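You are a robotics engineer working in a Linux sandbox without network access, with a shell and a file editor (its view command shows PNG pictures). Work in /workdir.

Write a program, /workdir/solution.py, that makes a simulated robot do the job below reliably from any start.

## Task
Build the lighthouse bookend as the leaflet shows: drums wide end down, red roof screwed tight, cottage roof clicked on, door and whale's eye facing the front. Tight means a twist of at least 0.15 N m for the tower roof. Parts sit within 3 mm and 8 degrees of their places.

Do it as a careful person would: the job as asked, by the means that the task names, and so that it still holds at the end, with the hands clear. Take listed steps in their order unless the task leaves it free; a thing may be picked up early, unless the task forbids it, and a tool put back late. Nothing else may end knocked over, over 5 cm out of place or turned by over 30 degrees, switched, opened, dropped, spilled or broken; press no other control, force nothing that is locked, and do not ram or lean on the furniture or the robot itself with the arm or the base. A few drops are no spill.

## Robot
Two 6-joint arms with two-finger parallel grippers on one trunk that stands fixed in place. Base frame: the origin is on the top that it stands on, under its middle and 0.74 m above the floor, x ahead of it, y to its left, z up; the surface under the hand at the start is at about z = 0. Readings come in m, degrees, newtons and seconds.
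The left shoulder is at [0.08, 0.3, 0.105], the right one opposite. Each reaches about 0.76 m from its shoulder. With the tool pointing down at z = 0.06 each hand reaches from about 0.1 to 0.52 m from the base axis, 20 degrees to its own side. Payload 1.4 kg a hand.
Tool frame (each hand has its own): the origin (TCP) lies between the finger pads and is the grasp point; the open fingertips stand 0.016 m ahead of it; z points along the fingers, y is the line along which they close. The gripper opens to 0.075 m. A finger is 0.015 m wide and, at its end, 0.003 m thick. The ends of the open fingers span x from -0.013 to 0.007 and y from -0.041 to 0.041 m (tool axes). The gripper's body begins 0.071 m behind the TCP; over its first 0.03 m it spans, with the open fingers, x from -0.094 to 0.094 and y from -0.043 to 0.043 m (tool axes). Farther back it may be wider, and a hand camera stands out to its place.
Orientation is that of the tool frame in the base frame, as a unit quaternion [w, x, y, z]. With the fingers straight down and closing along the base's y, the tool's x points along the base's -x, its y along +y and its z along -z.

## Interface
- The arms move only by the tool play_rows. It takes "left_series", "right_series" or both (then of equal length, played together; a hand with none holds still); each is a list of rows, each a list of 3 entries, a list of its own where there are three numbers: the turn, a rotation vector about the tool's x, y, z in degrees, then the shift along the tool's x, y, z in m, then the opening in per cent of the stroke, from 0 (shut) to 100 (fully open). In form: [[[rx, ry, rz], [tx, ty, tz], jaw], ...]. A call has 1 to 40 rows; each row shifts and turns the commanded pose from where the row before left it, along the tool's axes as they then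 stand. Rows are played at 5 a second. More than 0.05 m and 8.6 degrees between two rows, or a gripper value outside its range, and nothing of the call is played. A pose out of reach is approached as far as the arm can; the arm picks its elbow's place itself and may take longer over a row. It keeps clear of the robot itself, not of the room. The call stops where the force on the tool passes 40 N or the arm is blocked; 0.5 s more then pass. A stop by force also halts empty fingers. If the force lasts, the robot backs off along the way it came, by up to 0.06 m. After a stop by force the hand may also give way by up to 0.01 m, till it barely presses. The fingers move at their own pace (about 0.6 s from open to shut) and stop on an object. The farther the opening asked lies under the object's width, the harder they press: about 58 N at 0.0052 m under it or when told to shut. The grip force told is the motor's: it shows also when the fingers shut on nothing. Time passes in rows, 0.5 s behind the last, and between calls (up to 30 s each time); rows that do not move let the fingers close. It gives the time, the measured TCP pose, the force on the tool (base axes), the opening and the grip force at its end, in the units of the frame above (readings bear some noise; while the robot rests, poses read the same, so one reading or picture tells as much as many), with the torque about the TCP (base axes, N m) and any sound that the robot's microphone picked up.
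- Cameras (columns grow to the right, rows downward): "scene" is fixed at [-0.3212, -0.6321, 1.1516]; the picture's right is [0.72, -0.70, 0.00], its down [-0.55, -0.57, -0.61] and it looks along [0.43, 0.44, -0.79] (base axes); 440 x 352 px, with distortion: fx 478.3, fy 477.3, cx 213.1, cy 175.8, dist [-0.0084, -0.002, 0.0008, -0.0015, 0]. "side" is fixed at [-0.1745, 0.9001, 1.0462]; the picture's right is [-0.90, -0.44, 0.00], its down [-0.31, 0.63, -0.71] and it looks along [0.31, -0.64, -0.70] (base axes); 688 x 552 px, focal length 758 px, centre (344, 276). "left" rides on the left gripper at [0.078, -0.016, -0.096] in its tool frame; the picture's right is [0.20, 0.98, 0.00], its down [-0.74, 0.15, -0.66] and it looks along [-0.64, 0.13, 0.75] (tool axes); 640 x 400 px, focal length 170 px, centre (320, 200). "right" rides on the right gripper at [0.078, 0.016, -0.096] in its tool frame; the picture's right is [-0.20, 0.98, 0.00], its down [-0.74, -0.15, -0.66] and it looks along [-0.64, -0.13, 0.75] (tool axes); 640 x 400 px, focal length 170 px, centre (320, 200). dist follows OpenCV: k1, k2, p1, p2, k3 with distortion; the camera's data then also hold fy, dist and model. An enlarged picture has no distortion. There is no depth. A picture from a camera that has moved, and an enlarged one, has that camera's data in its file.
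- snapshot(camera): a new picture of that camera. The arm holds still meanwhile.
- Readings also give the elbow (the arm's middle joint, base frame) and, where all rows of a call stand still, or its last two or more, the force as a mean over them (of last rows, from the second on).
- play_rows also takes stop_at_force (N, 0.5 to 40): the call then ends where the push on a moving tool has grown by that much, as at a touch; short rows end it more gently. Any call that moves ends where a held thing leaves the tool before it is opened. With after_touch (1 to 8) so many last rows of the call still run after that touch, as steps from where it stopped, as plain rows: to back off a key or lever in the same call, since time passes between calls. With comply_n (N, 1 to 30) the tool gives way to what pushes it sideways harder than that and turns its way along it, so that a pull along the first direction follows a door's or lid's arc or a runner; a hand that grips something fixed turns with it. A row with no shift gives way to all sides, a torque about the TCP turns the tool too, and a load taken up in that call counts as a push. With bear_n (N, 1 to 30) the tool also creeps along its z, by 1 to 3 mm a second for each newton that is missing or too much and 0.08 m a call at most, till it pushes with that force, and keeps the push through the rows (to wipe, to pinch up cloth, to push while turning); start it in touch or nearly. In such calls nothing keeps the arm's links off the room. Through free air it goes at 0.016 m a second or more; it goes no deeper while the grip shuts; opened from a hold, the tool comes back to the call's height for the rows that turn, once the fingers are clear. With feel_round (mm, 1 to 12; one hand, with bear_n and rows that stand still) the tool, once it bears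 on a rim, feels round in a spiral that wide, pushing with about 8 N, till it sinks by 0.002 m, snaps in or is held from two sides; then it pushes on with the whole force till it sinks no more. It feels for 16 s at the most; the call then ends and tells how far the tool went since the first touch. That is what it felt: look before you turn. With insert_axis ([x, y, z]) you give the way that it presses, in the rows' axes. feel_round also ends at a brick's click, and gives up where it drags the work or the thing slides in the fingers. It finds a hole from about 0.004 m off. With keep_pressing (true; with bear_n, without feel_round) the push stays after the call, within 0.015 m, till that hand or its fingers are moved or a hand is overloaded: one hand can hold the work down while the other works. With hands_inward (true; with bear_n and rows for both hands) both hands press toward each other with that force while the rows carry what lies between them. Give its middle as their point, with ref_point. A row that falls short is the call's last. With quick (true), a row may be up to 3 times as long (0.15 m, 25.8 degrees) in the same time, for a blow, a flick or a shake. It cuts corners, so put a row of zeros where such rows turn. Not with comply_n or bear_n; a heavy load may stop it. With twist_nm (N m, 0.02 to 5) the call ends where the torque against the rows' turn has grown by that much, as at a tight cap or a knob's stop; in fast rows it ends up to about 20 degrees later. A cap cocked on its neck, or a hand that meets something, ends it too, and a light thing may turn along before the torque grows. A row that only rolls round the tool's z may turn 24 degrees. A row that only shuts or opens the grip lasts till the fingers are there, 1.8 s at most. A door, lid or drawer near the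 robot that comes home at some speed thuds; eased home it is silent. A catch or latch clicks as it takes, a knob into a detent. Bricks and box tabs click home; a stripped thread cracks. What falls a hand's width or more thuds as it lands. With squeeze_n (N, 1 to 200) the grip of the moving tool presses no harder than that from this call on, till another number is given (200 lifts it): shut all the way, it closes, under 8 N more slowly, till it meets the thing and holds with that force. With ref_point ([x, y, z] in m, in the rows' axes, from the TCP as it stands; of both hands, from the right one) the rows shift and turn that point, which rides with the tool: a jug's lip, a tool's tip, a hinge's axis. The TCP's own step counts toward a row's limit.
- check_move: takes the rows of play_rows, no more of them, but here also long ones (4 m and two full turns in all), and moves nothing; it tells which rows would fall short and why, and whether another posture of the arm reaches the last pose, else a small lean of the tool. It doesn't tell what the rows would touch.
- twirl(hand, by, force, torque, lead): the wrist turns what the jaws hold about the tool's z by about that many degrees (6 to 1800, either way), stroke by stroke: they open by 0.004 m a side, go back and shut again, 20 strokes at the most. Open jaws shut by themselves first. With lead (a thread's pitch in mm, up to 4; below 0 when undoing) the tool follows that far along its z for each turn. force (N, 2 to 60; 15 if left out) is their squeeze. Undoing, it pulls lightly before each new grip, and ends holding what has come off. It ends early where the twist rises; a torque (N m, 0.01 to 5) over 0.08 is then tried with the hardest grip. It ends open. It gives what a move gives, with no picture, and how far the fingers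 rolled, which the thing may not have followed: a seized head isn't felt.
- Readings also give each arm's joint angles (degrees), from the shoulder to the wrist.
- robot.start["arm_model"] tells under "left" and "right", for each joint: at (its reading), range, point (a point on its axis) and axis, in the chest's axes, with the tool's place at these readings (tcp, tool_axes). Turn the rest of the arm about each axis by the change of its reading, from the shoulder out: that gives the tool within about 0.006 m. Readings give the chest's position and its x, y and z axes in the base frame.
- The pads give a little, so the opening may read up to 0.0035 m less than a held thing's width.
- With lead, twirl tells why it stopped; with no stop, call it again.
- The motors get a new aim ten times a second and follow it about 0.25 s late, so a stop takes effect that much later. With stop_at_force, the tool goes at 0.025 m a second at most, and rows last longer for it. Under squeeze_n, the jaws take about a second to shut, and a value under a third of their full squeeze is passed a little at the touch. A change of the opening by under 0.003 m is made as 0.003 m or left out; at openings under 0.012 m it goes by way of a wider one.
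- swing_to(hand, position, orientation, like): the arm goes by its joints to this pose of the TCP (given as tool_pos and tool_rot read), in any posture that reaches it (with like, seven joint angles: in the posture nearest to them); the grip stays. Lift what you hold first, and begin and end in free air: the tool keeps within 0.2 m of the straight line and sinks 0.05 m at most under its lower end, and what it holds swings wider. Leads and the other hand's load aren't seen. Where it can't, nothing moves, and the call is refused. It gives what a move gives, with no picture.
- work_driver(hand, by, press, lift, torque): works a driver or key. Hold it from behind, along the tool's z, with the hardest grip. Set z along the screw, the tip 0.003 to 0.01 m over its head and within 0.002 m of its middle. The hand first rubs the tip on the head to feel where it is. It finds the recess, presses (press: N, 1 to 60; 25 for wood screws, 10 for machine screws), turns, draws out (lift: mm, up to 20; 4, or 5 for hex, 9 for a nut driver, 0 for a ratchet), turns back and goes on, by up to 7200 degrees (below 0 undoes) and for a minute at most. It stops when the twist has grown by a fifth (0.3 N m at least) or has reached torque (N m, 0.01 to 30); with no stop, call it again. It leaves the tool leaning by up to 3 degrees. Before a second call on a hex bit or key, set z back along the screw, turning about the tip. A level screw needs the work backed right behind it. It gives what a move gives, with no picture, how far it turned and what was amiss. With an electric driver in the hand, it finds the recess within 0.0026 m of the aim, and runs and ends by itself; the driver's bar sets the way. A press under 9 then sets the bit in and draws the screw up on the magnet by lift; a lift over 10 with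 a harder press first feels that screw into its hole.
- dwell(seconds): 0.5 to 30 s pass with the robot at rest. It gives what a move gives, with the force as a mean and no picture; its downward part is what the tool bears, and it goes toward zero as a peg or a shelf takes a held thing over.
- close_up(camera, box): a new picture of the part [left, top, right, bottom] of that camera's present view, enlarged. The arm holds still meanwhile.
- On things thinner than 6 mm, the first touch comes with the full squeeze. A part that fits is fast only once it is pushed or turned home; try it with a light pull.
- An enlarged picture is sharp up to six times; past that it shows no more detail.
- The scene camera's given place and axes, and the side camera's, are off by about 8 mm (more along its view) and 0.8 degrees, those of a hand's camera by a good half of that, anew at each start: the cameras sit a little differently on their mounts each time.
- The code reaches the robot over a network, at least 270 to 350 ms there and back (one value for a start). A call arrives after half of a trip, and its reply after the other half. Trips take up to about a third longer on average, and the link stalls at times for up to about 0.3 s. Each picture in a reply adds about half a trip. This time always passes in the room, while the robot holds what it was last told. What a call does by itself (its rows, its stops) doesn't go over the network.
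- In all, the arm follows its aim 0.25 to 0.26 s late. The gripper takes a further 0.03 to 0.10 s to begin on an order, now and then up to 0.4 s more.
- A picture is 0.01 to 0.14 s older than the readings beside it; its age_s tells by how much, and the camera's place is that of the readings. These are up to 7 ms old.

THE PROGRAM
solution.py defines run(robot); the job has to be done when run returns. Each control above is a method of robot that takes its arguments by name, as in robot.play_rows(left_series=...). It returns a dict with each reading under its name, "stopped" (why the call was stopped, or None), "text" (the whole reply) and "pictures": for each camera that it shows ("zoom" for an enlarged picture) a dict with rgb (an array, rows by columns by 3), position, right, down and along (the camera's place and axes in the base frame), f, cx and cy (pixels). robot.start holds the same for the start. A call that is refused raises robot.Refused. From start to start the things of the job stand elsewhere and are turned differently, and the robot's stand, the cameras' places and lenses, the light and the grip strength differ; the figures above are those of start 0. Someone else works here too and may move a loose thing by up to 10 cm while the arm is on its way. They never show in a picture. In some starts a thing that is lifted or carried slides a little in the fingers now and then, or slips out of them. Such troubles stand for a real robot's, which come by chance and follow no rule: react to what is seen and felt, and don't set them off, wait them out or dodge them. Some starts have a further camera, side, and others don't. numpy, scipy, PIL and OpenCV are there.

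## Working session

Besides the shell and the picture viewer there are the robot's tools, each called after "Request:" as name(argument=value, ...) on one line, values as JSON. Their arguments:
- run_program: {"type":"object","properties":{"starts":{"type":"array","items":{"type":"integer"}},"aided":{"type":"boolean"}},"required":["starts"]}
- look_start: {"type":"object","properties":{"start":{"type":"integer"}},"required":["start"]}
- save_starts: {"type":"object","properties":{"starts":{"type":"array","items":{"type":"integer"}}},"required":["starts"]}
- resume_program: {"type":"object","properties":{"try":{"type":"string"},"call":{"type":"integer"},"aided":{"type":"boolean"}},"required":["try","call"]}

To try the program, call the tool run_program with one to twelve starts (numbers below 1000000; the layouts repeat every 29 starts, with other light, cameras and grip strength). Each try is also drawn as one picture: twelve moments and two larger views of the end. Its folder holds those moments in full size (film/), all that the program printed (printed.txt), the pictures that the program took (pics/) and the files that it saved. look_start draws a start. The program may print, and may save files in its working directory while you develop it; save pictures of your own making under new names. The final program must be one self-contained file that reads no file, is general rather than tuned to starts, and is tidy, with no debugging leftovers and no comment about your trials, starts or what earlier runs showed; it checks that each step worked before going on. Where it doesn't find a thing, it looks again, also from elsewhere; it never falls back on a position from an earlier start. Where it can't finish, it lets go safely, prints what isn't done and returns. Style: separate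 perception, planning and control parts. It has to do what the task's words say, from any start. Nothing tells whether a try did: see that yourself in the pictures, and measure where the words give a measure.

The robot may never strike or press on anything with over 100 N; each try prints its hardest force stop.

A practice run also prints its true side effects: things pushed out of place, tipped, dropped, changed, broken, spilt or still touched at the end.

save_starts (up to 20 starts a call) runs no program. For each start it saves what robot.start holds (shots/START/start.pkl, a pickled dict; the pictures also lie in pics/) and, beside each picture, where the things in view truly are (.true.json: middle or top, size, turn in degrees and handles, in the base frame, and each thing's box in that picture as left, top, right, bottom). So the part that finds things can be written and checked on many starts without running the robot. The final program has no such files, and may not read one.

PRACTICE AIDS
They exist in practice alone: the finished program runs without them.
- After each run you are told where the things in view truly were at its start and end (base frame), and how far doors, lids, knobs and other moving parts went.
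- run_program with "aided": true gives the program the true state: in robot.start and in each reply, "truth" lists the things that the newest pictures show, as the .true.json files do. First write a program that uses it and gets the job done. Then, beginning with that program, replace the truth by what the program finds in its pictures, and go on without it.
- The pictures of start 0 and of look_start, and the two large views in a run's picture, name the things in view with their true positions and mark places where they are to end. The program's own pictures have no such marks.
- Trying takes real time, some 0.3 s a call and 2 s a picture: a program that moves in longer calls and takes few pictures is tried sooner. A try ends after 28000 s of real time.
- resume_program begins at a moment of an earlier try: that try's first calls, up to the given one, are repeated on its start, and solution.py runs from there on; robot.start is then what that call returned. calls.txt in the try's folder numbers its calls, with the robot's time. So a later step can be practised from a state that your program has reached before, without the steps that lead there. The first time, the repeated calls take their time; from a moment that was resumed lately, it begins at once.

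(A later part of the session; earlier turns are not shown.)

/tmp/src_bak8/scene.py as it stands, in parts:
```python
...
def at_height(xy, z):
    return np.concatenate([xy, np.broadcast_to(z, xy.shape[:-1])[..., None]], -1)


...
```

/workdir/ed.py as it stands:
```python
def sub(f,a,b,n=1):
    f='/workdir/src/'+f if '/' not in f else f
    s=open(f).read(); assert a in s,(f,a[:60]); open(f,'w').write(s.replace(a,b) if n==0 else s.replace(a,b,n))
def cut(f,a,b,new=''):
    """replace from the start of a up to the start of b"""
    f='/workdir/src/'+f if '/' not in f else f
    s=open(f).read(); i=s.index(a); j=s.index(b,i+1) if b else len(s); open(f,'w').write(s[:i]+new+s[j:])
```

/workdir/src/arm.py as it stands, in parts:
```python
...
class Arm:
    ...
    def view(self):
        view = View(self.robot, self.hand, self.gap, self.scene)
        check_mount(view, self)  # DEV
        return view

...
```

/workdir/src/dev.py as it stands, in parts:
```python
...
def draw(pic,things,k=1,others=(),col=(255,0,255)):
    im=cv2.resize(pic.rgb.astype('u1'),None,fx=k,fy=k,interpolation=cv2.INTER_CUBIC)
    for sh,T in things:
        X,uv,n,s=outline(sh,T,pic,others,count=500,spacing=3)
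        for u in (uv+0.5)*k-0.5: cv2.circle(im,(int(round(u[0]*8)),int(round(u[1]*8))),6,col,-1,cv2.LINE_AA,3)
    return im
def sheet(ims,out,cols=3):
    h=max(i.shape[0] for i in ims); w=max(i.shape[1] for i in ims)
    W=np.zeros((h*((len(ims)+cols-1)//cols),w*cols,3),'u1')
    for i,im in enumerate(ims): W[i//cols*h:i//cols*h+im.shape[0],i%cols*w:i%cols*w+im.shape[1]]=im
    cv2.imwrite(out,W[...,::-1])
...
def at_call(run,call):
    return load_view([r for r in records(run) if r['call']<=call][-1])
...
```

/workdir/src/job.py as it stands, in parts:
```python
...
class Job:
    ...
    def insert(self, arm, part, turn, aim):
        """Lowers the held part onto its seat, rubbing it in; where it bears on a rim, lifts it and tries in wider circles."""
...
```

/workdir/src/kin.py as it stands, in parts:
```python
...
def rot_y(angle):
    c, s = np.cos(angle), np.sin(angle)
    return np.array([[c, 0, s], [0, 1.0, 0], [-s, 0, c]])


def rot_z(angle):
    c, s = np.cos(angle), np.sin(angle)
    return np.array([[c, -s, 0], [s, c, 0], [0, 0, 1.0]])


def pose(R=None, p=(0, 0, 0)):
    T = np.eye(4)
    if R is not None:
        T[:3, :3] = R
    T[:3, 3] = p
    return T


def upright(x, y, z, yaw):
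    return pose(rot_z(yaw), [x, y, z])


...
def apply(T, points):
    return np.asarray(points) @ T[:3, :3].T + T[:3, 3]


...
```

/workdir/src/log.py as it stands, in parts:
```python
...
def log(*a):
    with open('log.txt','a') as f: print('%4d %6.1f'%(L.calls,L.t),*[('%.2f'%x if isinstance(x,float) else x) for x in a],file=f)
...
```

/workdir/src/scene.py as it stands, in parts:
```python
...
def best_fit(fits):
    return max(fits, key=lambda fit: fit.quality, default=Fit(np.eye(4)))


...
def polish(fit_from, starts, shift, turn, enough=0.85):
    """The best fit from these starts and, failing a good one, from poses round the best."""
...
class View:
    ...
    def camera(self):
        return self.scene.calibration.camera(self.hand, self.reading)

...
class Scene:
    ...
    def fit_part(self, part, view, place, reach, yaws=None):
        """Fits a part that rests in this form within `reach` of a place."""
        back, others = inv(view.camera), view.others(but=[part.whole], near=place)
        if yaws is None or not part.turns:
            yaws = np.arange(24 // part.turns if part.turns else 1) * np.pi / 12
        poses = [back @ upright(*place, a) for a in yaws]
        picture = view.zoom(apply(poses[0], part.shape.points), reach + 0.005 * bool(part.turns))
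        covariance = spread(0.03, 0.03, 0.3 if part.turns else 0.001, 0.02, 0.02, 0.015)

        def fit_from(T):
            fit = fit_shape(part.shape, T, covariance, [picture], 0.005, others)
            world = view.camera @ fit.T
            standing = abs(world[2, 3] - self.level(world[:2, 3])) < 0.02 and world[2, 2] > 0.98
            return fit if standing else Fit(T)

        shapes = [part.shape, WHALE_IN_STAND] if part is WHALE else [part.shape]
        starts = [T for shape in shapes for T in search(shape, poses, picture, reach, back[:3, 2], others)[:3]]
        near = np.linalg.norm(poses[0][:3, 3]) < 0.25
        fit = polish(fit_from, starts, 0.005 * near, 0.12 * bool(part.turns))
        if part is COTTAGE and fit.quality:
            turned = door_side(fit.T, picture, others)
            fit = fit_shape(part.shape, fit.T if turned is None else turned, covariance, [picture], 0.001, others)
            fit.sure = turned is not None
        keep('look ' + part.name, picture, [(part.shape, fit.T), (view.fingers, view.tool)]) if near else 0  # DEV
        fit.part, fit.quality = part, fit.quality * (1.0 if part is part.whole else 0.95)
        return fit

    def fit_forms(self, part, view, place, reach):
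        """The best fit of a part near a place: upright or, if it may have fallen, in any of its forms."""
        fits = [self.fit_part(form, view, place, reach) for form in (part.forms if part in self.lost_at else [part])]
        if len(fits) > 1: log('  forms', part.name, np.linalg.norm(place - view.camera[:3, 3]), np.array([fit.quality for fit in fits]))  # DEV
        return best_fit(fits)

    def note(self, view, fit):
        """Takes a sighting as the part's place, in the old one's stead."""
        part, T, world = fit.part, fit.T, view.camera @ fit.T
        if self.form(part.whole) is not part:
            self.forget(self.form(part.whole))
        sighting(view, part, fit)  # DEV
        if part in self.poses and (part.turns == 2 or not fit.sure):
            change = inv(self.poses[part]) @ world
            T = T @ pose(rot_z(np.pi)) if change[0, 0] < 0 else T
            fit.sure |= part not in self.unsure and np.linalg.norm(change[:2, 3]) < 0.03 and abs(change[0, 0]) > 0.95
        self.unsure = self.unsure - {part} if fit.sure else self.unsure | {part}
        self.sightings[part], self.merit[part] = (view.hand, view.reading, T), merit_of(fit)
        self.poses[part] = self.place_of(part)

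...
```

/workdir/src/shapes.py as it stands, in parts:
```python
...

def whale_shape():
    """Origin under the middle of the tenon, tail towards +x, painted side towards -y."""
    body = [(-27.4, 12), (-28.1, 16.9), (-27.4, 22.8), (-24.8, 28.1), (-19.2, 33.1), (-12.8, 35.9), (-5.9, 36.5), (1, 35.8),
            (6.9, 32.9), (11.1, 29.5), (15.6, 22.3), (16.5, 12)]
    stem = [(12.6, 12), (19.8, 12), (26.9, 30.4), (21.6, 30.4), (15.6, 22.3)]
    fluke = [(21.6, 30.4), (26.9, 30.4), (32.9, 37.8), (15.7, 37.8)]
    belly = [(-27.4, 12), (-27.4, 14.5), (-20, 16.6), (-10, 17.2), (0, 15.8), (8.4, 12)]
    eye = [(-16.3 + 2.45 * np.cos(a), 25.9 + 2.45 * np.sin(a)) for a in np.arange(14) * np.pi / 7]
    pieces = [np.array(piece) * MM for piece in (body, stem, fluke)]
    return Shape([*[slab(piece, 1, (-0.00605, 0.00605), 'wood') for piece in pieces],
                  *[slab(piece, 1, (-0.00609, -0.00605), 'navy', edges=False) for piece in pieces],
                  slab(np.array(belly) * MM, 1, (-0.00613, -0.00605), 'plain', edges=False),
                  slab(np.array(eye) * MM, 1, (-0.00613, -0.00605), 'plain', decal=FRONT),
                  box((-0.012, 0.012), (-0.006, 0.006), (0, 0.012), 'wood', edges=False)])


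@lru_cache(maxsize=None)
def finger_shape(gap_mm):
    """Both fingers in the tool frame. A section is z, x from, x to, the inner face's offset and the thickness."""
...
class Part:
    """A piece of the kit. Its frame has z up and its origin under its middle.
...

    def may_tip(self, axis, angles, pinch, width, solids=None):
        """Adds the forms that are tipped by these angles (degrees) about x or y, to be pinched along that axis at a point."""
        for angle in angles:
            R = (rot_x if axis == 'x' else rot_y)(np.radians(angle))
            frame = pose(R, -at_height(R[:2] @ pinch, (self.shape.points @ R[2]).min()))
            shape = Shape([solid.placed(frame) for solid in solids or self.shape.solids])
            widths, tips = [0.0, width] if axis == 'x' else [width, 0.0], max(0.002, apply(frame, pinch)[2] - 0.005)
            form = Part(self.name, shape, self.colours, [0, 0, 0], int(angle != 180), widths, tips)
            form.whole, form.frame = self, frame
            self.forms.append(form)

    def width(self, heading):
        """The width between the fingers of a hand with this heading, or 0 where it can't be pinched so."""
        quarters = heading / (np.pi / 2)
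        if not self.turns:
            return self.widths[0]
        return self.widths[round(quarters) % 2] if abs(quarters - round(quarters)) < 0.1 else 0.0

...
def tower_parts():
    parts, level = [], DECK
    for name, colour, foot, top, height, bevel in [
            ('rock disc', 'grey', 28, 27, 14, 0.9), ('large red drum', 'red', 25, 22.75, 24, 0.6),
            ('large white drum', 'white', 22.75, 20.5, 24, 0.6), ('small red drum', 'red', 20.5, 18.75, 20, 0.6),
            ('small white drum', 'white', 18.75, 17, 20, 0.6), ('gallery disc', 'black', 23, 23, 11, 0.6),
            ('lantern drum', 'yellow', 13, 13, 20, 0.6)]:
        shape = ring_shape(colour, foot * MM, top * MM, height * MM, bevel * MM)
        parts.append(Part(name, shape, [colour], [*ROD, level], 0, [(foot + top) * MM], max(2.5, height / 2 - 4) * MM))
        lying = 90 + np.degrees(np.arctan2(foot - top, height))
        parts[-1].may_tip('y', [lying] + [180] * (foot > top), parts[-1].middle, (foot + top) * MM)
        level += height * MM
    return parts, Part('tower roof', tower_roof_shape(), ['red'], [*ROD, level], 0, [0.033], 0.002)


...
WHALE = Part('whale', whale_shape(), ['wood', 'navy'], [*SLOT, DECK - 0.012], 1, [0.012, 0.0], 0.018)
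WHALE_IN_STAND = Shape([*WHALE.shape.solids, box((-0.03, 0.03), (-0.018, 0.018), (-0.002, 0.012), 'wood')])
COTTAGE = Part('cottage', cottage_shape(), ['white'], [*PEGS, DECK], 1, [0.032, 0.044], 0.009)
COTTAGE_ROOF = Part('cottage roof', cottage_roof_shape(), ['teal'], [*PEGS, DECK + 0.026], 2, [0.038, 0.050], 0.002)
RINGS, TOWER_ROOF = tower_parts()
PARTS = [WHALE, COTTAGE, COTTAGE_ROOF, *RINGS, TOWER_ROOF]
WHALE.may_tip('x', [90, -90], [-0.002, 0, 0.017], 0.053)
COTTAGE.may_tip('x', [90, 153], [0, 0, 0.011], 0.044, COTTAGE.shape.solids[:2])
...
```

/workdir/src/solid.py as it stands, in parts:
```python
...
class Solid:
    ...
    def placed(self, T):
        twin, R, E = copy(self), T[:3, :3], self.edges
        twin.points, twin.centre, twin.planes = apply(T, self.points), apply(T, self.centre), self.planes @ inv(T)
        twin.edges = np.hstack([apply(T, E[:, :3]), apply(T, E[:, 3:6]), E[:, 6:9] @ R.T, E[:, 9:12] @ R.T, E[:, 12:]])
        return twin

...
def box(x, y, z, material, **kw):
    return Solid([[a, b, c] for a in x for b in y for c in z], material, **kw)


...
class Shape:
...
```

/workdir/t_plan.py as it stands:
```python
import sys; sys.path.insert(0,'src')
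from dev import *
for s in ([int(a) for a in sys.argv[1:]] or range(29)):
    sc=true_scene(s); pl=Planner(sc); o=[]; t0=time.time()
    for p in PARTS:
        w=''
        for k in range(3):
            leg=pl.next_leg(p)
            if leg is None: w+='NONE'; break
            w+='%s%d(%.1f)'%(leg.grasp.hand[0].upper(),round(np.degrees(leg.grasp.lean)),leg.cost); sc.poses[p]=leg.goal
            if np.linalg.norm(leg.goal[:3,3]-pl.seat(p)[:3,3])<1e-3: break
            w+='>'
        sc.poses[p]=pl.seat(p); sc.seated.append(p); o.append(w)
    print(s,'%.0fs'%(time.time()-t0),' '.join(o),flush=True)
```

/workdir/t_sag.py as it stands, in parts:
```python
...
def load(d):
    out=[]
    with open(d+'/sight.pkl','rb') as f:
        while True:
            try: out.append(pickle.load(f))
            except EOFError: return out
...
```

```bash
cd /workdir && cp -r src /tmp/src_bak9 && python - <<'E'
from ed import *
cut('shapes.py','    def may_tip','    def width','''    def may_tip(self, angles, pinch, width, turn=np.eye(3), solids=None):
        """Adds the forms that are turned so and then tipped about y by these angles, to be pinched along y at a point."""
        for angle in angles:
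            R = rot_y(np.radians(angle)) @ turn
            frame = pose(R, -at_height(R[:2] @ pinch, (self.shape.points @ R[2]).min()))
            shape = Shape([solid.placed(frame) for solid in solids or self.shape.solids])
            tips = max(0.002, apply(frame, pinch)[2] - 0.005)
            form = Part(self.name, shape, self.colours, [0, 0, 0], int(angle != 180), [width, 0.0], tips)
            form.whole, form.frame = self, frame
            self.forms.append(form)

''')
sub('shapes.py',"parts[-1].may_tip('y', [lying]","parts[-1].may_tip([lying]")
cut('shapes.py',"WHALE.may_tip('x'","@lru_cache(maxsize=None)\ndef built_shape",'''ACROSS = rot_z(np.pi / 2)
WHALE.may_tip([90, -90], [-0.0024, 0, 0.0207], 0.048, ACROSS @ rot_y(np.radians(-21)), whale_shape(bare=True).solids)
COTTAGE.may_tip([90, 153], [0, 0, 0.011], 0.044, ACROSS, COTTAGE.shape.solids[:2])
COTTAGE.may_tip([90, 161], [0, 0, 0.011], 0.032, solids=COTTAGE.shape.solids[:2])
COTTAGE_ROOF.may_tip([145], [0, 0, 0.007], 0.050, ACROSS)
COTTAGE_ROOF.may_tip([90], [-0.008, 0, 0.003], 0.038)
TOWER_ROOF.may_tip([90, 126], [0, 0, 0.005], 0.033)


''')
sub('shapes.py','''def whale_shape():
    """Origin under the middle of the tenon, tail towards +x, painted side towards -y."""''','''def whale_shape(bare=False):
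    """Origin under the middle of the tenon, which shows only if it is bare; tail towards +x, painted side towards -y."""''')
sub('shapes.py',"(0, 0.012), 'wood', edges=False)])","(0, 0.012), 'wood', edges=bare)])")
sub('shapes.py','''@lru_cache(maxsize=None)
def finger_shape''','''def stand_shape():
    return Shape([box((-0.03, 0.03), (-0.016, 0.016), (0, 0.014), 'wood'),
                  box((-0.0125, 0.0125), (-0.0065, 0.0065), (0.014, 0.01405), 'plain', decal=UP)])


@lru_cache(maxsize=None)
def finger_shape''')
sub('shapes.py',"COTTAGE = Part(","STAND = Part('stand', stand_shape(), ['wood'], [0, 0, 0], 2, None, None)\nCOTTAGE = Part(")
cut('scene.py','    def fit_forms','    def note','''    def fit_forms(self, part, view, place, reach):
        """The best fit of a part near a place: upright or, if it may have fallen, in any form. The empty stand is no whale."""
        forms = part.forms + [STAND] * (part is WHALE) if part in self.lost_at else [part]
        fits = [self.fit_part(form, view, place, reach) for form in forms]
        if len(fits) > 1: log('  forms', part.name, np.linalg.norm(place - view.camera[:3, 3]), np.array([fit.quality for fit in fits]))  # DEV
        return best_fit([] if best_fit(fits).part is STAND else fits)

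''')
E
cat t_forms.py; grep -h stand shots/25/pics/*scene.true.json | head -3; python - <<'E'
import json,glob
for s in range(29):
    T={x['name']:x for x in json.load(open(glob.glob(f'/workdir/shots/{s}/pics/*scene.true.json')[0]))['things']}
    print(s,[(n,t['size']) for n,t in T.items() if 'stand' in n], T['toy whale']['foot_top_z'] if 'toy whale' in T else None)
E
```

```text
import sys; sys.path.insert(0,'src')
from dev import *
# upright parts in recorded close looks: quality of each form
for run in sys.argv[1:]:
    R=records(run); L=[l.split() for l in open(f'runs/{run}/log.txt') if ' look ' in l]
    for l in L[::2]:
        call=int(l[0]); k=[i for i,w in enumerate(l) if w in('True','False')][0]; name=' '.join(w for w in l[3:k] if not w[0].isdigit()); p=BY[name]
        view,sc=load_view([r for r in R if r['call']<=call][-1])
        if p not in sc.poses: continue
        t=time.time(); q=[sc.fit_part(f,view,sc.poses[p][:3,3],0.03) for f in p.forms]
        print(run,call,name,np.array([f.quality for f in q]),'%.1fs'%(time.time()-t))
0 [] [0.008, 0.046]
1 [] [0.006, 0.044]
2 [] [0.008, 0.046]
3 [] [0.008, 0.046]
4 [] [0.008, 0.046]
5 [] [0.008, 0.046]
6 [] [0.006, 0.044]
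7 [] [0.008, 0.046]
8 [] [0.006, 0.044]
9 [] [0.006, 0.044]
10 [] [0.008, 0.046]
11 [] [0.006, 0.044]
12 [] [0.008, 0.046]
13 [] [0.008, 0.046]
14 [] [0.008, 0.046]
15 [] [0.006, 0.044]
16 [] [0.008, 0.046]
17 [] [0.006, 0.044]
18 [] [0.008, 0.046]
19 [] [0.006, 0.044]
20 [] [0.008, 0.046]
21 [] [0.008, 0.046]
22 [] [0.008, 0.046]
23 [] [0.008, 0.046]
24 [] [0.006, 0.044]
25 [] [0.006, 0.044]
26 [] [0.008, 0.046]
27 [] [0.004, 0.047]
28 [] [0.008, 0.046]
```

```bash
cd /workdir && for s in 5 18 25 28; do echo == $s; grep -E "look whale|PICK|SETBACK|LOST|MEET|gripped" runs/043_start$s/log.txt | cut -c1-170 | head -32; done
```

```text
== 5
  79  122.8 PICK whale 0 right 10 0 2.03
  83  129.3   look whale 0 0.91 True [-0.3 -0.7 0.0 deg | -23.6 -9.2 3.6 mm] true [0.206, -0.384, 0.027] -89.0
  87  132.7   look whale 0 0.87 True [-0.3 -0.2 0.0 deg | 0.1 -0.3 0.2 mm] true [0.206, -0.384, 0.027] -89.0
  91  140.5   gripped 11.30 30.00 [0.3 0.4 0.2 deg | 1.0 -0.3 0.9 mm]
  96  148.6 SETBACK the arm did not get through
  96  148.6 LOST whale 0.00 true [0.337, -0.335, 0.012] -54.0
 105  155.2 PICK whale 1 right 15 6 1.15
 112  163.3   look whale 1 0.92 True [0.6 0.4 -0.3 deg | 0.9 -0.9 -0.2 mm] true [0.337, -0.335, 0.012] -54.0
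 119  169.3   look whale 1 0.88 True [0.4 0.2 -0.1 deg | -0.1 0.3 -0.5 mm] true [0.337, -0.335, 0.012] -54.0
 123  179.2   gripped 47.50 29.70 [-0.1 -0.0 -0.3 deg | -0.4 -0.1 1.5 mm]
 126  181.5 SETBACK the whale is not seen in the fingers
 127  185.3 MEET 0.30 Grasp(hand='left', lean=np.float64(0.17453292519943295), step=12) [87.0 124.3 87.3 deg | 460.0 0.0 150.0 mm]
 131  191.7 SETBACK the whale is not seen in the fingers
 131  191.7 MEET 0.47 Grasp(hand='left', lean=np.float64(0.17453292519943295), step=12) [98.3 140.4 45.8 deg | 460.0 0.0 150.0 mm]
 135  197.7 SETBACK the whale is not seen in the fingers
 151  221.5   look whale 1 0.92 True [0.5 -0.3 -11.0 deg | 1.5 -5.5 0.8 mm] true [0.362, -0.388, 0.012] -116.0
 151  221.5 PICK whale 1 right 10 6 0.00
 155  225.3   look whale 1 0.92 True [0.6 -0.0 0.1 deg | 0.0 -0.1 0.1 mm] true [0.362, -0.388, 0.012] -116.0
 159  228.7   look whale 1 0.91 True [0.5 -0.1 0.1 deg | -0.3 0.0 -0.6 mm] true [0.362, -0.388, 0.012] -116.0
 163  237.4   gripped 0.00 9.10 [-0.2 -0.2 -0.1 deg | 0.3 -0.4 0.7 mm]
 163  237.4 SETBACK the fingers did not close on the whale as they should
 165  241.7 PICK whale 1 right -10 6 1.64
 169  244.6   look whale 1 0.80 True [0.1 -0.3 -44.7 deg | 13.0 -35.7 2.0 mm] true [0.326, -0.381, 0.012] -160.0
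 169  244.6 PICK whale 1 right 10 6 0.03
 173  249.8   look whale 1 0.88 True [1.1 -0.1 0.7 deg | -2.1 1.9 -1.1 mm] true [0.326, -0.381, 0.012] -160.0
 177  253.2   look whale 1 0.91 True [0.8 -0.1 0.3 deg | -0.7 -0.7 -0.5 mm] true [0.326, -0.381, 0.012] -160.0
 181  260.5   gripped 47.50 29.60 [-0.3 0.1 -0.0 deg | -0.4 0.0 0.7 mm]
 184  263.3 SETBACK the whale is not seen in the fingers
 185  267.1 MEET 0.48 Grasp(hand='left', lean=np.float64(0.17453292519943295), step=12) [37.9 104.1 104.1 deg | 460.0 0.0 240.0 mm]
 189  273.9 SETBACK the whale is not seen in the fingers
 189  273.9 MEET 0.50 Grasp(hand='left', lean=np.float64(0.17453292519943295), step=12) [87.0 124.3 87.3 deg | 460.0 0.0 240.0 mm]
 193  281.3 SETBACK the whale is not seen in the fingers
== 18
  74   95.3 PICK whale 0 right 0 12 3.44
  78  107.8   look whale 0 1.00 True [-0.3 -0.0 0.2 deg | -12.2 -7.6 5.9 mm] true [0.176, -0.057, 0.027] -108.0
  82  110.9   look whale 0 0.97 True [-0.5 -0.0 0.0 deg | -0.0 -0.9 0.0 mm] true [0.176, -0.057, 0.027] -108.0
  86  118.2   gripped 11.40 25.00 [-0.0 -0.1 0.1 deg | -0.1 -0.0 1.4 mm]
  91  125.7 SETBACK the arm did not get through
  92  126.8 LOST whale 0.00 true [0.226, -0.084, 0.012] -95.0
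 119  157.6 PICK whale 2 left 15 6 0.11
 126  167.5   look whale 2 0.91 True [-0.3 -0.4 -0.3 deg | 0.0 0.1 -0.9 mm] true [0.226, -0.084, 0.012] -95.0
 133  173.6   look whale 2 0.92 True [-0.3 -0.4 -0.1 deg | 0.7 -0.3 -0.3 mm] true [0.226, -0.084, 0.012] -95.0
 138  185.0   gripped 47.70 27.30 [-0.0 -0.3 -0.2 deg | -0.2 -0.2 1.1 mm]
 141  187.2 SETBACK the whale is not seen in the fingers
 142  190.8 MEET 0.57 Grasp(hand='right', lean=np.float64(0.17453292519943295), step=12) [77.4 92.2 -12.1 deg | 320.0 -85.0 156.0 mm]
 146  195.7 SETBACK the whale is not seen in the fingers
 146  195.7 MEET 0.58 Grasp(hand='right', lean=np.float64(0.17453292519943295), step=12) [87.8 23.5 -23.5 deg | 320.0 -85.0 156.0 mm]
 150  202.1 SETBACK the whale is not seen in the fingers
 167  231.6   look whale 2 0.89 True [0.8 2.0 15.5 deg | 1.4 6.3 0.4 mm] true [0.199, 0.504, 0.012] -15.0
 167  231.6 PICK whale 2 left 15 6 0.08
 174  239.3   look whale 2 0.92 True [1.2 1.4 -0.7 deg | 0.3 0.3 -0.4 mm] true [0.199, 0.504, 0.012] -15.0
 178  242.5   look whale 2 0.93 True [1.1 1.3 -0.1 deg | -0.0 0.1 -0.8 mm] true [0.199, 0.504, 0.012] -15.0
 182  251.3   gripped 0.00 0.10 [0.2 -0.0 0.1 deg | 0.8 -0.1 0.0 mm]
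 182  251.3 SETBACK the fingers did not close on the whale as they should
 184  255.2 PICK whale 2 left 35 6 1.61
 192  261.5   look whale 2 0.19 True [1.0 -0.3 21.7 deg | 16.2 16.1 11.1 mm] true [0.216, 0.535, 0.012] 38.0
 195  261.5 PICK whale 2 left 15 6 0.17
 205  273.4   look whale 2 0.93 True [1.9 0.7 -0.4 deg | -0.6 0.3 -1.7 mm] true [0.216, 0.535, 0.012] 38.0
 212  279.1   look whale 2 0.92 True [1.9 0.6 -0.0 deg | 0.5 0.4 -0.9 mm] true [0.216, 0.535, 0.012] 38.0
 216  289.2   gripped 48.30 25.90 [0.3 0.2 -0.1 deg | 0.0 0.2 0.7 mm]
 219  291.5 MEET 0.49 Grasp(hand='right', lean=np.float64(0.3490658503988659), step=12) [132.3 76.4 -20.5 deg | 320.0 -85.0 156.0 mm]
 238  330.4   gripped 11.40 26.30 [-0.1 -0.1 -0.3 deg | -0.5 -0.1 0.5 mm]
 260  362.4   look whale 0 0.91 True [0.0 -0.5 -0.0 deg | -0.3 -0.3 0.1 mm] true [0.39, -0.285, 0.019] -180.0
 260  362.4 PICK whale 0 right 15 12 3.27
 264  370.7   look whale 0 0.93 True [0.2 -0.5 0.1 deg | 0.0 -0.3 -0.9 mm] true [0.39, -0.285, 0.019] -180.0
== 25
  82   98.7 PICK whale 0 left 0 0 1.58
  86  105.0   look whale 0 0.92 True [0.2 0.7 0.4 deg | -4.9 6.5 4.1 mm] true [0.209, -0.009, 0.025] -11.0
  90  108.0   look whale 0 0.87 True [-0.1 1.9 0.1 deg | -0.3 -0.1 0.6 mm] true [0.209, -0.009, 0.025] -11.0
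  94  115.4   gripped 11.40 24.90 [-0.0 -0.2 0.1 deg | -0.7 0.5 0.5 mm]
  99  124.9 SETBACK the arm did not get through
  99  124.9 LOST whale 0.00 true [0.296, 0.273, 0.043] 35.0
 152  174.9 SETBACK the whale cannot be reached
 263  288.1 PICK whale 0 left -20 0 5.59
 275  312.0   look whale 0 0.22 True [-0.1 0.0 97.3 deg | 44.0 -4.0 -5.4 mm] true [0.296, 0.273, 0.043] 35.0
 281  312.0 PICK whale 0 left -25 0 11.82
 292  336.1   look whale 1 0.76 True [-1.6 7.7 -160.5 deg | -20.4 29.7 -7.7 mm] true [0.296, 0.273, 0.043] 35.0
 292  336.1 SETBACK the whale cannot be reached
 344  389.8 SETBACK the whale cannot be reached
 354  408.1 PICK whale 0 right 30 12 5.64
 367  440.9   look whale 0 0.55 True [-1.0 0.2 -1.9 deg | -69.8 -20.1 -0.4 mm] true [0.3, 0.274, 0.043] 35.0
 376  440.9 SETBACK the whale cannot be reached
 421  507.2 SETBACK the whale cannot be reached
 477  566.4 PICK whale 1 left 15 18 0.15
 488  585.1   look whale 2 0.57 True [-0.1 -0.5 -91.5 deg | 56.5 -50.5 -1.4 mm] true [0.3, 0.274, 0.043] 35.0
 494  585.1 SETBACK the whale cannot be reached
 506  609.2 SETBACK the whale cannot be reached
 521  622.7 PICK whale 0 left -5 12 5.84
 532  647.8   look whale 0 0.35 True [-0.1 0.2 -122.1 deg | -37.7 23.2 -2.0 mm] true [0.3, 0.274, 0.043] 35.0
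 554  662.5 PICK whale 0 left 10 0 5.08
 561  681.4   look whale 0 0.59 True [-0.3 2.7 179.5 deg | 9.3 -26.9 -19.5 mm] true [0.3, 0.274, 0.043] 35.0
 570  681.4 SETBACK the whale cannot be reached
 610  764.9 SETBACK the whale cannot be reached
== 28
  65   88.8 PICK whale 0 left 10 0 1.78
  69   95.7   look whale 0 0.96 True [-0.6 -2.1 -0.4 deg | -9.0 -9.7 7.9 mm] true [0.189, -0.124, 0.027] -99.0
  73   98.6   look whale 0 0.94 True [-0.3 0.1 0.1 deg | -0.1 0.3 0.2 mm] true [0.189, -0.124, 0.027] -99.0
  77  105.8   gripped 11.50 23.90 [0.1 0.2 -0.1 deg | 0.3 1.2 -0.9 mm]
  82  114.9 SETBACK the arm did not get through
  82  114.9 LOST whale 0.00 true [0.222, 0.047, 0.016] 169.0
 136  189.8 SETBACK the whale cannot be reached
 152  215.6 SETBACK the whale cannot be reached
 159  233.7 PICK whale 0 right 10 0 4.39
 172  257.2   look whale 0 0.37 True [1.4 -0.1 -0.6 deg | -30.1 22.6 6.6 mm] true [0.222, 0.047, 0.016] 169.0
 178  257.2 PICK whale 0 left 20 0 4.42
 187  283.1   look whale 0 0.47 True [1.0 -0.1 -0.3 deg | 0.7 -4.3 -19.0 mm] true [0.222, 0.047, 0.016] 169.0
 196  283.1 SETBACK the whale cannot be reached
 238  356.7 PICK whale 0 right 0 12 5.04
 245  368.9   look whale 0 0.63 True [2.9 -0.0 0.0 deg | -4.2 0.8 -16.4 mm] true [0.222, 0.047, 0.016] 169.0
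 252  375.9   look whale 0 0.48 True [0.1 -0.5 -0.0 deg | 0.8 -1.2 -1.3 mm] true [0.222, 0.047, 0.016] 169.0
 252  375.9 SETBACK the whale is no longer under the hand
 253  383.2 PICK whale 0 left 30 0 10.12
 262  403.2   look whale 0 0.60 True [-0.3 -3.2 179.8 deg | 3.5 1.1 1.7 mm] true [0.222, 0.047, 0.016] 169.0
 262  403.2 PICK whale 0 left 5 12 10.29
 269  415.0   look whale 0 0.69 True [-1.4 -0.2 -0.2 deg | 10.8 2.0 -4.2 mm] true [0.222, 0.047, 0.016] 169.0
 269  415.0 PICK whale 0 right 10 0 9.64
 278  436.8   look whale 0 0.47 True [-2.3 -0.0 0.7 deg | -15.6 -2.7 4.6 mm] true [0.222, 0.047, 0.016] 169.0
 281  436.8 PICK whale 0 left 35 0 5.16
 290  462.5   look whale 0 0.57 True [-0.4 4.5 -179.9 deg | -11.7 3.8 -18.7 mm] true [0.222, 0.047, 0.016] 169.0
 299  462.5 PICK whale 0 left 10 12 9.81
 306  483.4   look whale 0 0.13 True [-0.0 -0.0 179.1 deg | 9.0 -11.3 -2.0 mm] true [0.222, 0.047, 0.016] 169.0
 309  483.4 PICK whale 0 right 15 0 4.67
 318  508.7   look whale 0 0.60 True [-3.1 0.3 1.6 deg | -30.9 -3.4 -16.1 mm] true [0.222, 0.047, 0.016] 169.0
 327  508.7 SETBACK no hand gets over the whale
 327  508.7 PICK whale 0 left 30 0 9.00
 336  543.2   look whale 0 0.62 True [-0.2 1.9 -178.1 deg | 8.7 0.9 -1.9 mm] true [0.222, 0.047, 0.016] 169.0
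```

```bash
cd /workdir && cat > /tmp/t.py <<'E'
import sys; sys.path.insert(0,'src')
from dev import *
ims=[]
for run,calls in (('043_start28',(69,172,245,262,269,290,318,336)),('043_start25',(275,)),('043_start18',(78,126)),('043_start5',(83,112))):
  for c in calls:
    view,sc=at_call(run,c); P=sc.poses[WHALE][:3,3]
    q=[sc.fit_part(f,view,P,0.035) for f in WHALE.forms+[STAND]]
    print(run,c,np.array([f.quality for f in q])); b=best_fit(q)
    ims.append(cv2.resize(draw(view.last,[(b.part.shape,b.T)]),(480,300)))
sheet(ims[:12],'/tmp/m.png',4)
E
python /tmp/t.py
```

```text
043_start28 69 [0.77 0.49 0.32 0.65]
043_start28 172 [0.22 0.27 0.09 0.61]
043_start28 245 [0.63 0.32 0.12 0.84]
043_start28 262 [0.56 0.19 0.14 0.71]
043_start28 269 [0.24 0.23 0.12 0.71]
043_start28 290 [0.58 0.23 0.15 0.69]
043_start28 318 [0.56 0.31 0.15 0.72]
043_start28 336 [0.25 0.22 0.19 0.76]
043_start25 275 [0.29 0.14 0.06 0.12]
043_start18 78 [0.98 0.43 0.17 0.71]
043_start18 126 [0.21 0.22 0.77 0.37]
043_start5 83 [0.9  0.34 0.11 0.63]
043_start5 112 [0.18 0.85 0.13 0.47]
```

View /tmp/m.png

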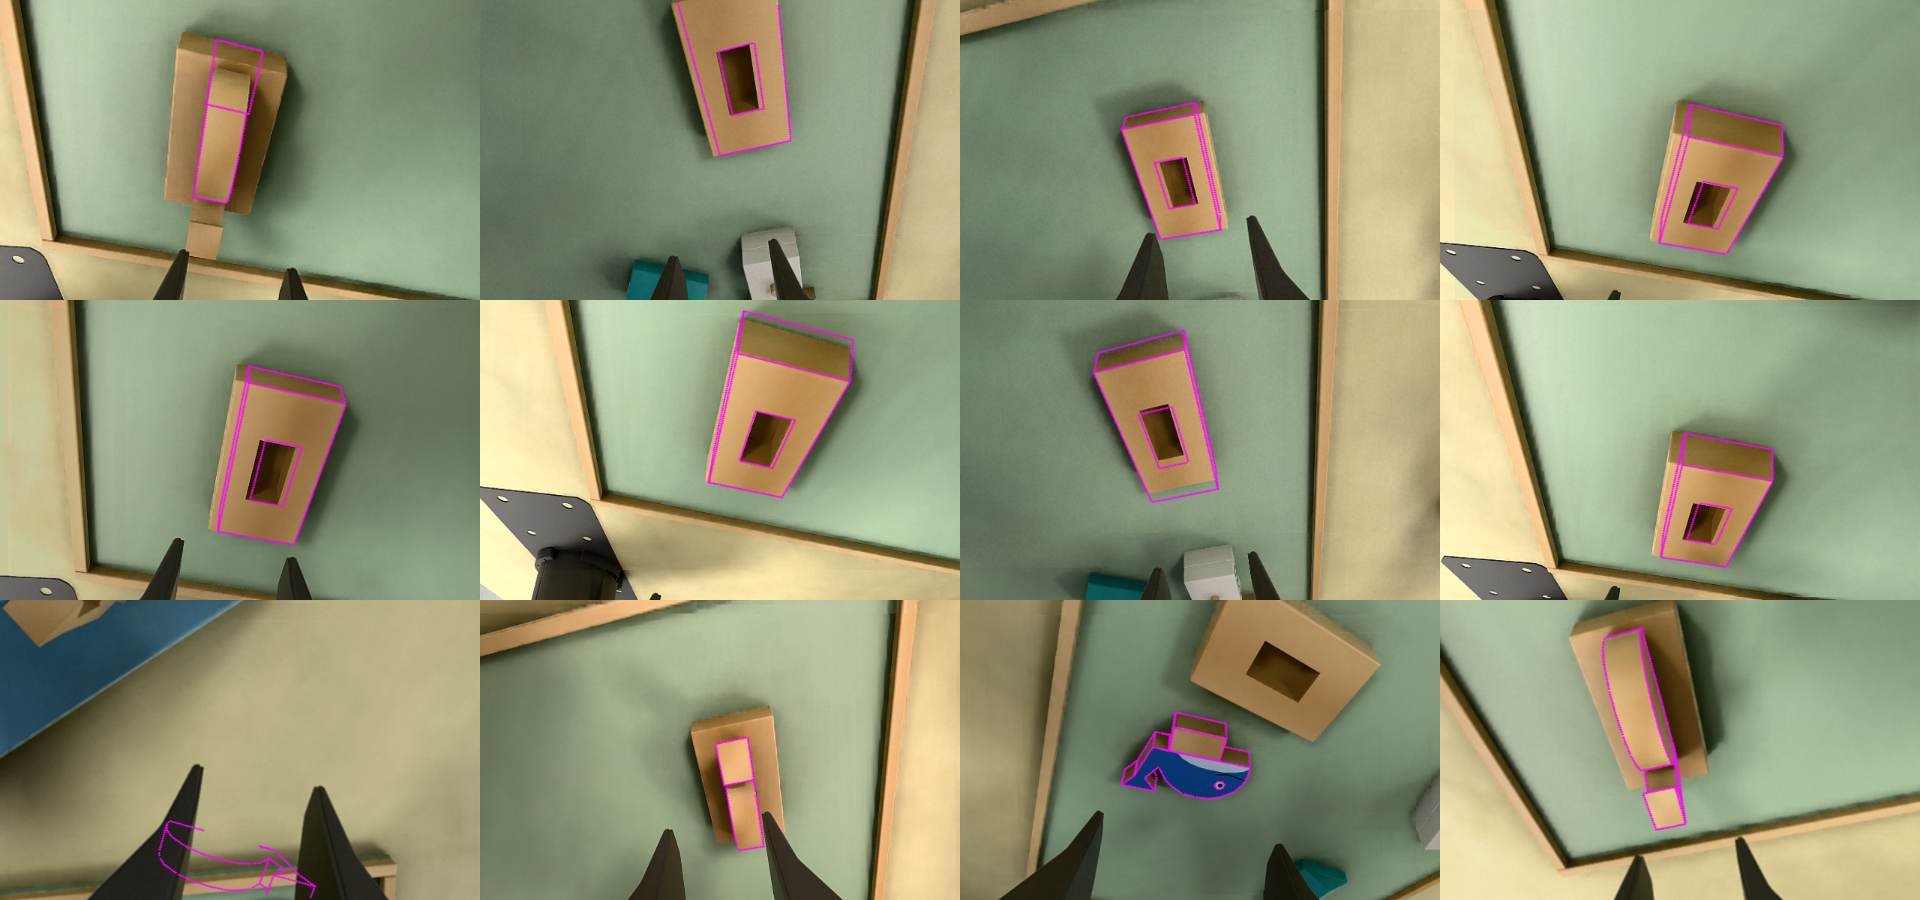

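```bash
cd /workdir && python - <<'E'
from ed import *
sub('shapes.py',"box((-0.03, 0.03), (-0.016, 0.016), (0, 0.014), 'wood'),","box((-0.03, 0.03), (-0.018, 0.018), (0, 0.014), 'wood'),")
sub('shapes.py',"""WHALE_IN_STAND = Shape([*WHALE.shape.solids, box((-0.03, 0.03), (-0.018, 0.018), (-0.002, 0.012), 'wood')])
STAND = Part('stand', stand_shape(), ['wood'], [0, 0, 0], 2, None, None)
""","""STAND = Part('stand', stand_shape(), ['wood'], [0, 0, 0], 2, None, None)
WHALE_IN_STAND = Shape([*WHALE.shape.solids, STAND.shape.solids[0].placed(pose(None, -0.002 * UP))])
""")
sub('scene.py',"""        if part is COTTAGE and fit.quality:
""","""        if part is WHALE and 0.3 < fit.quality < 0.92:
            fit = best_fit([fit, polish(fit_from, [fit.T @ upright(x, 0, 0, np.pi) for x in (0.005, -0.005, -0.012)], 0.0, 0.0)])
        if part is COTTAGE and fit.quality:
""")
E
python /tmp/t.py
```

```text
043_start28 69 [0.96 0.49 0.32 0.83]
043_start28 172 [0.22 0.27 0.09 0.95]
043_start28 245 [0.63 0.32 0.12 0.98]
043_start28 262 [0.56 0.19 0.14 0.88]
043_start28 269 [0.24 0.23 0.12 0.83]
043_start28 290 [0.58 0.23 0.15 0.82]
043_start28 318 [0.65 0.31 0.15 0.96]
043_start28 336 [0.25 0.22 0.19 0.73]
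043_start25 275 [0.29 0.14 0.06 0.29]
043_start18 78 [0.98 0.43 0.17 0.77]
043_start18 126 [0.21 0.22 0.77 0.34]
043_start5 83 [0.9  0.34 0.11 0.79]
043_start5 112 [0.18 0.85 0.13 0.43]
```

```bash
cd /workdir && python - <<'E'
from ed import *
sub('scene.py',"fit.quality * (1.0 if part is part.whole else 0.95)","fit.quality * (0.85 if part is STAND else 1.0 if part is part.whole else 0.95)")
E
cp stub.py solution.py; cat stub.py; python t_plan.py 2>&1 | tail -5
```

```text
import sys; sys.path.insert(0,'/workdir/src')
from job import *
24 9s R40(2.0) R5(2.1)>R5(0.8) R5(0.8) R20(0.0) L30(0.1) L30(0.1) R25(0.1) L30(0.1) L30(0.1) L30(0.1) L30(0.1)
25 4s L0(1.5) L0(0.9) L5(0.8) L20(0.1) L20(0.0) L20(0.0) L20(0.0) L20(0.0) L20(0.0) L20(0.0) L20(0.0)
26 3s L5(1.5) L-5(0.9) L5(0.8) L20(1.9) L20(0.0) L20(0.0) L20(0.0) L20(0.0) L20(0.0) L20(0.0) L20(0.0)
27 15s R30(7.1)>L-20(5.7) L-25(2.1) L5(2.4) L20(0.1) L25(0.1) L25(0.1) L20(0.1) L25(0.1) L20(0.1) L25(0.1) L20(0.1)
28 4s L10(1.6) L-5(1.0) L5(0.9) L20(0.1) L20(0.1) L20(0.1) L20(0.1) L20(0.1) L20(0.0) L20(0.1) L20(0.0)
```

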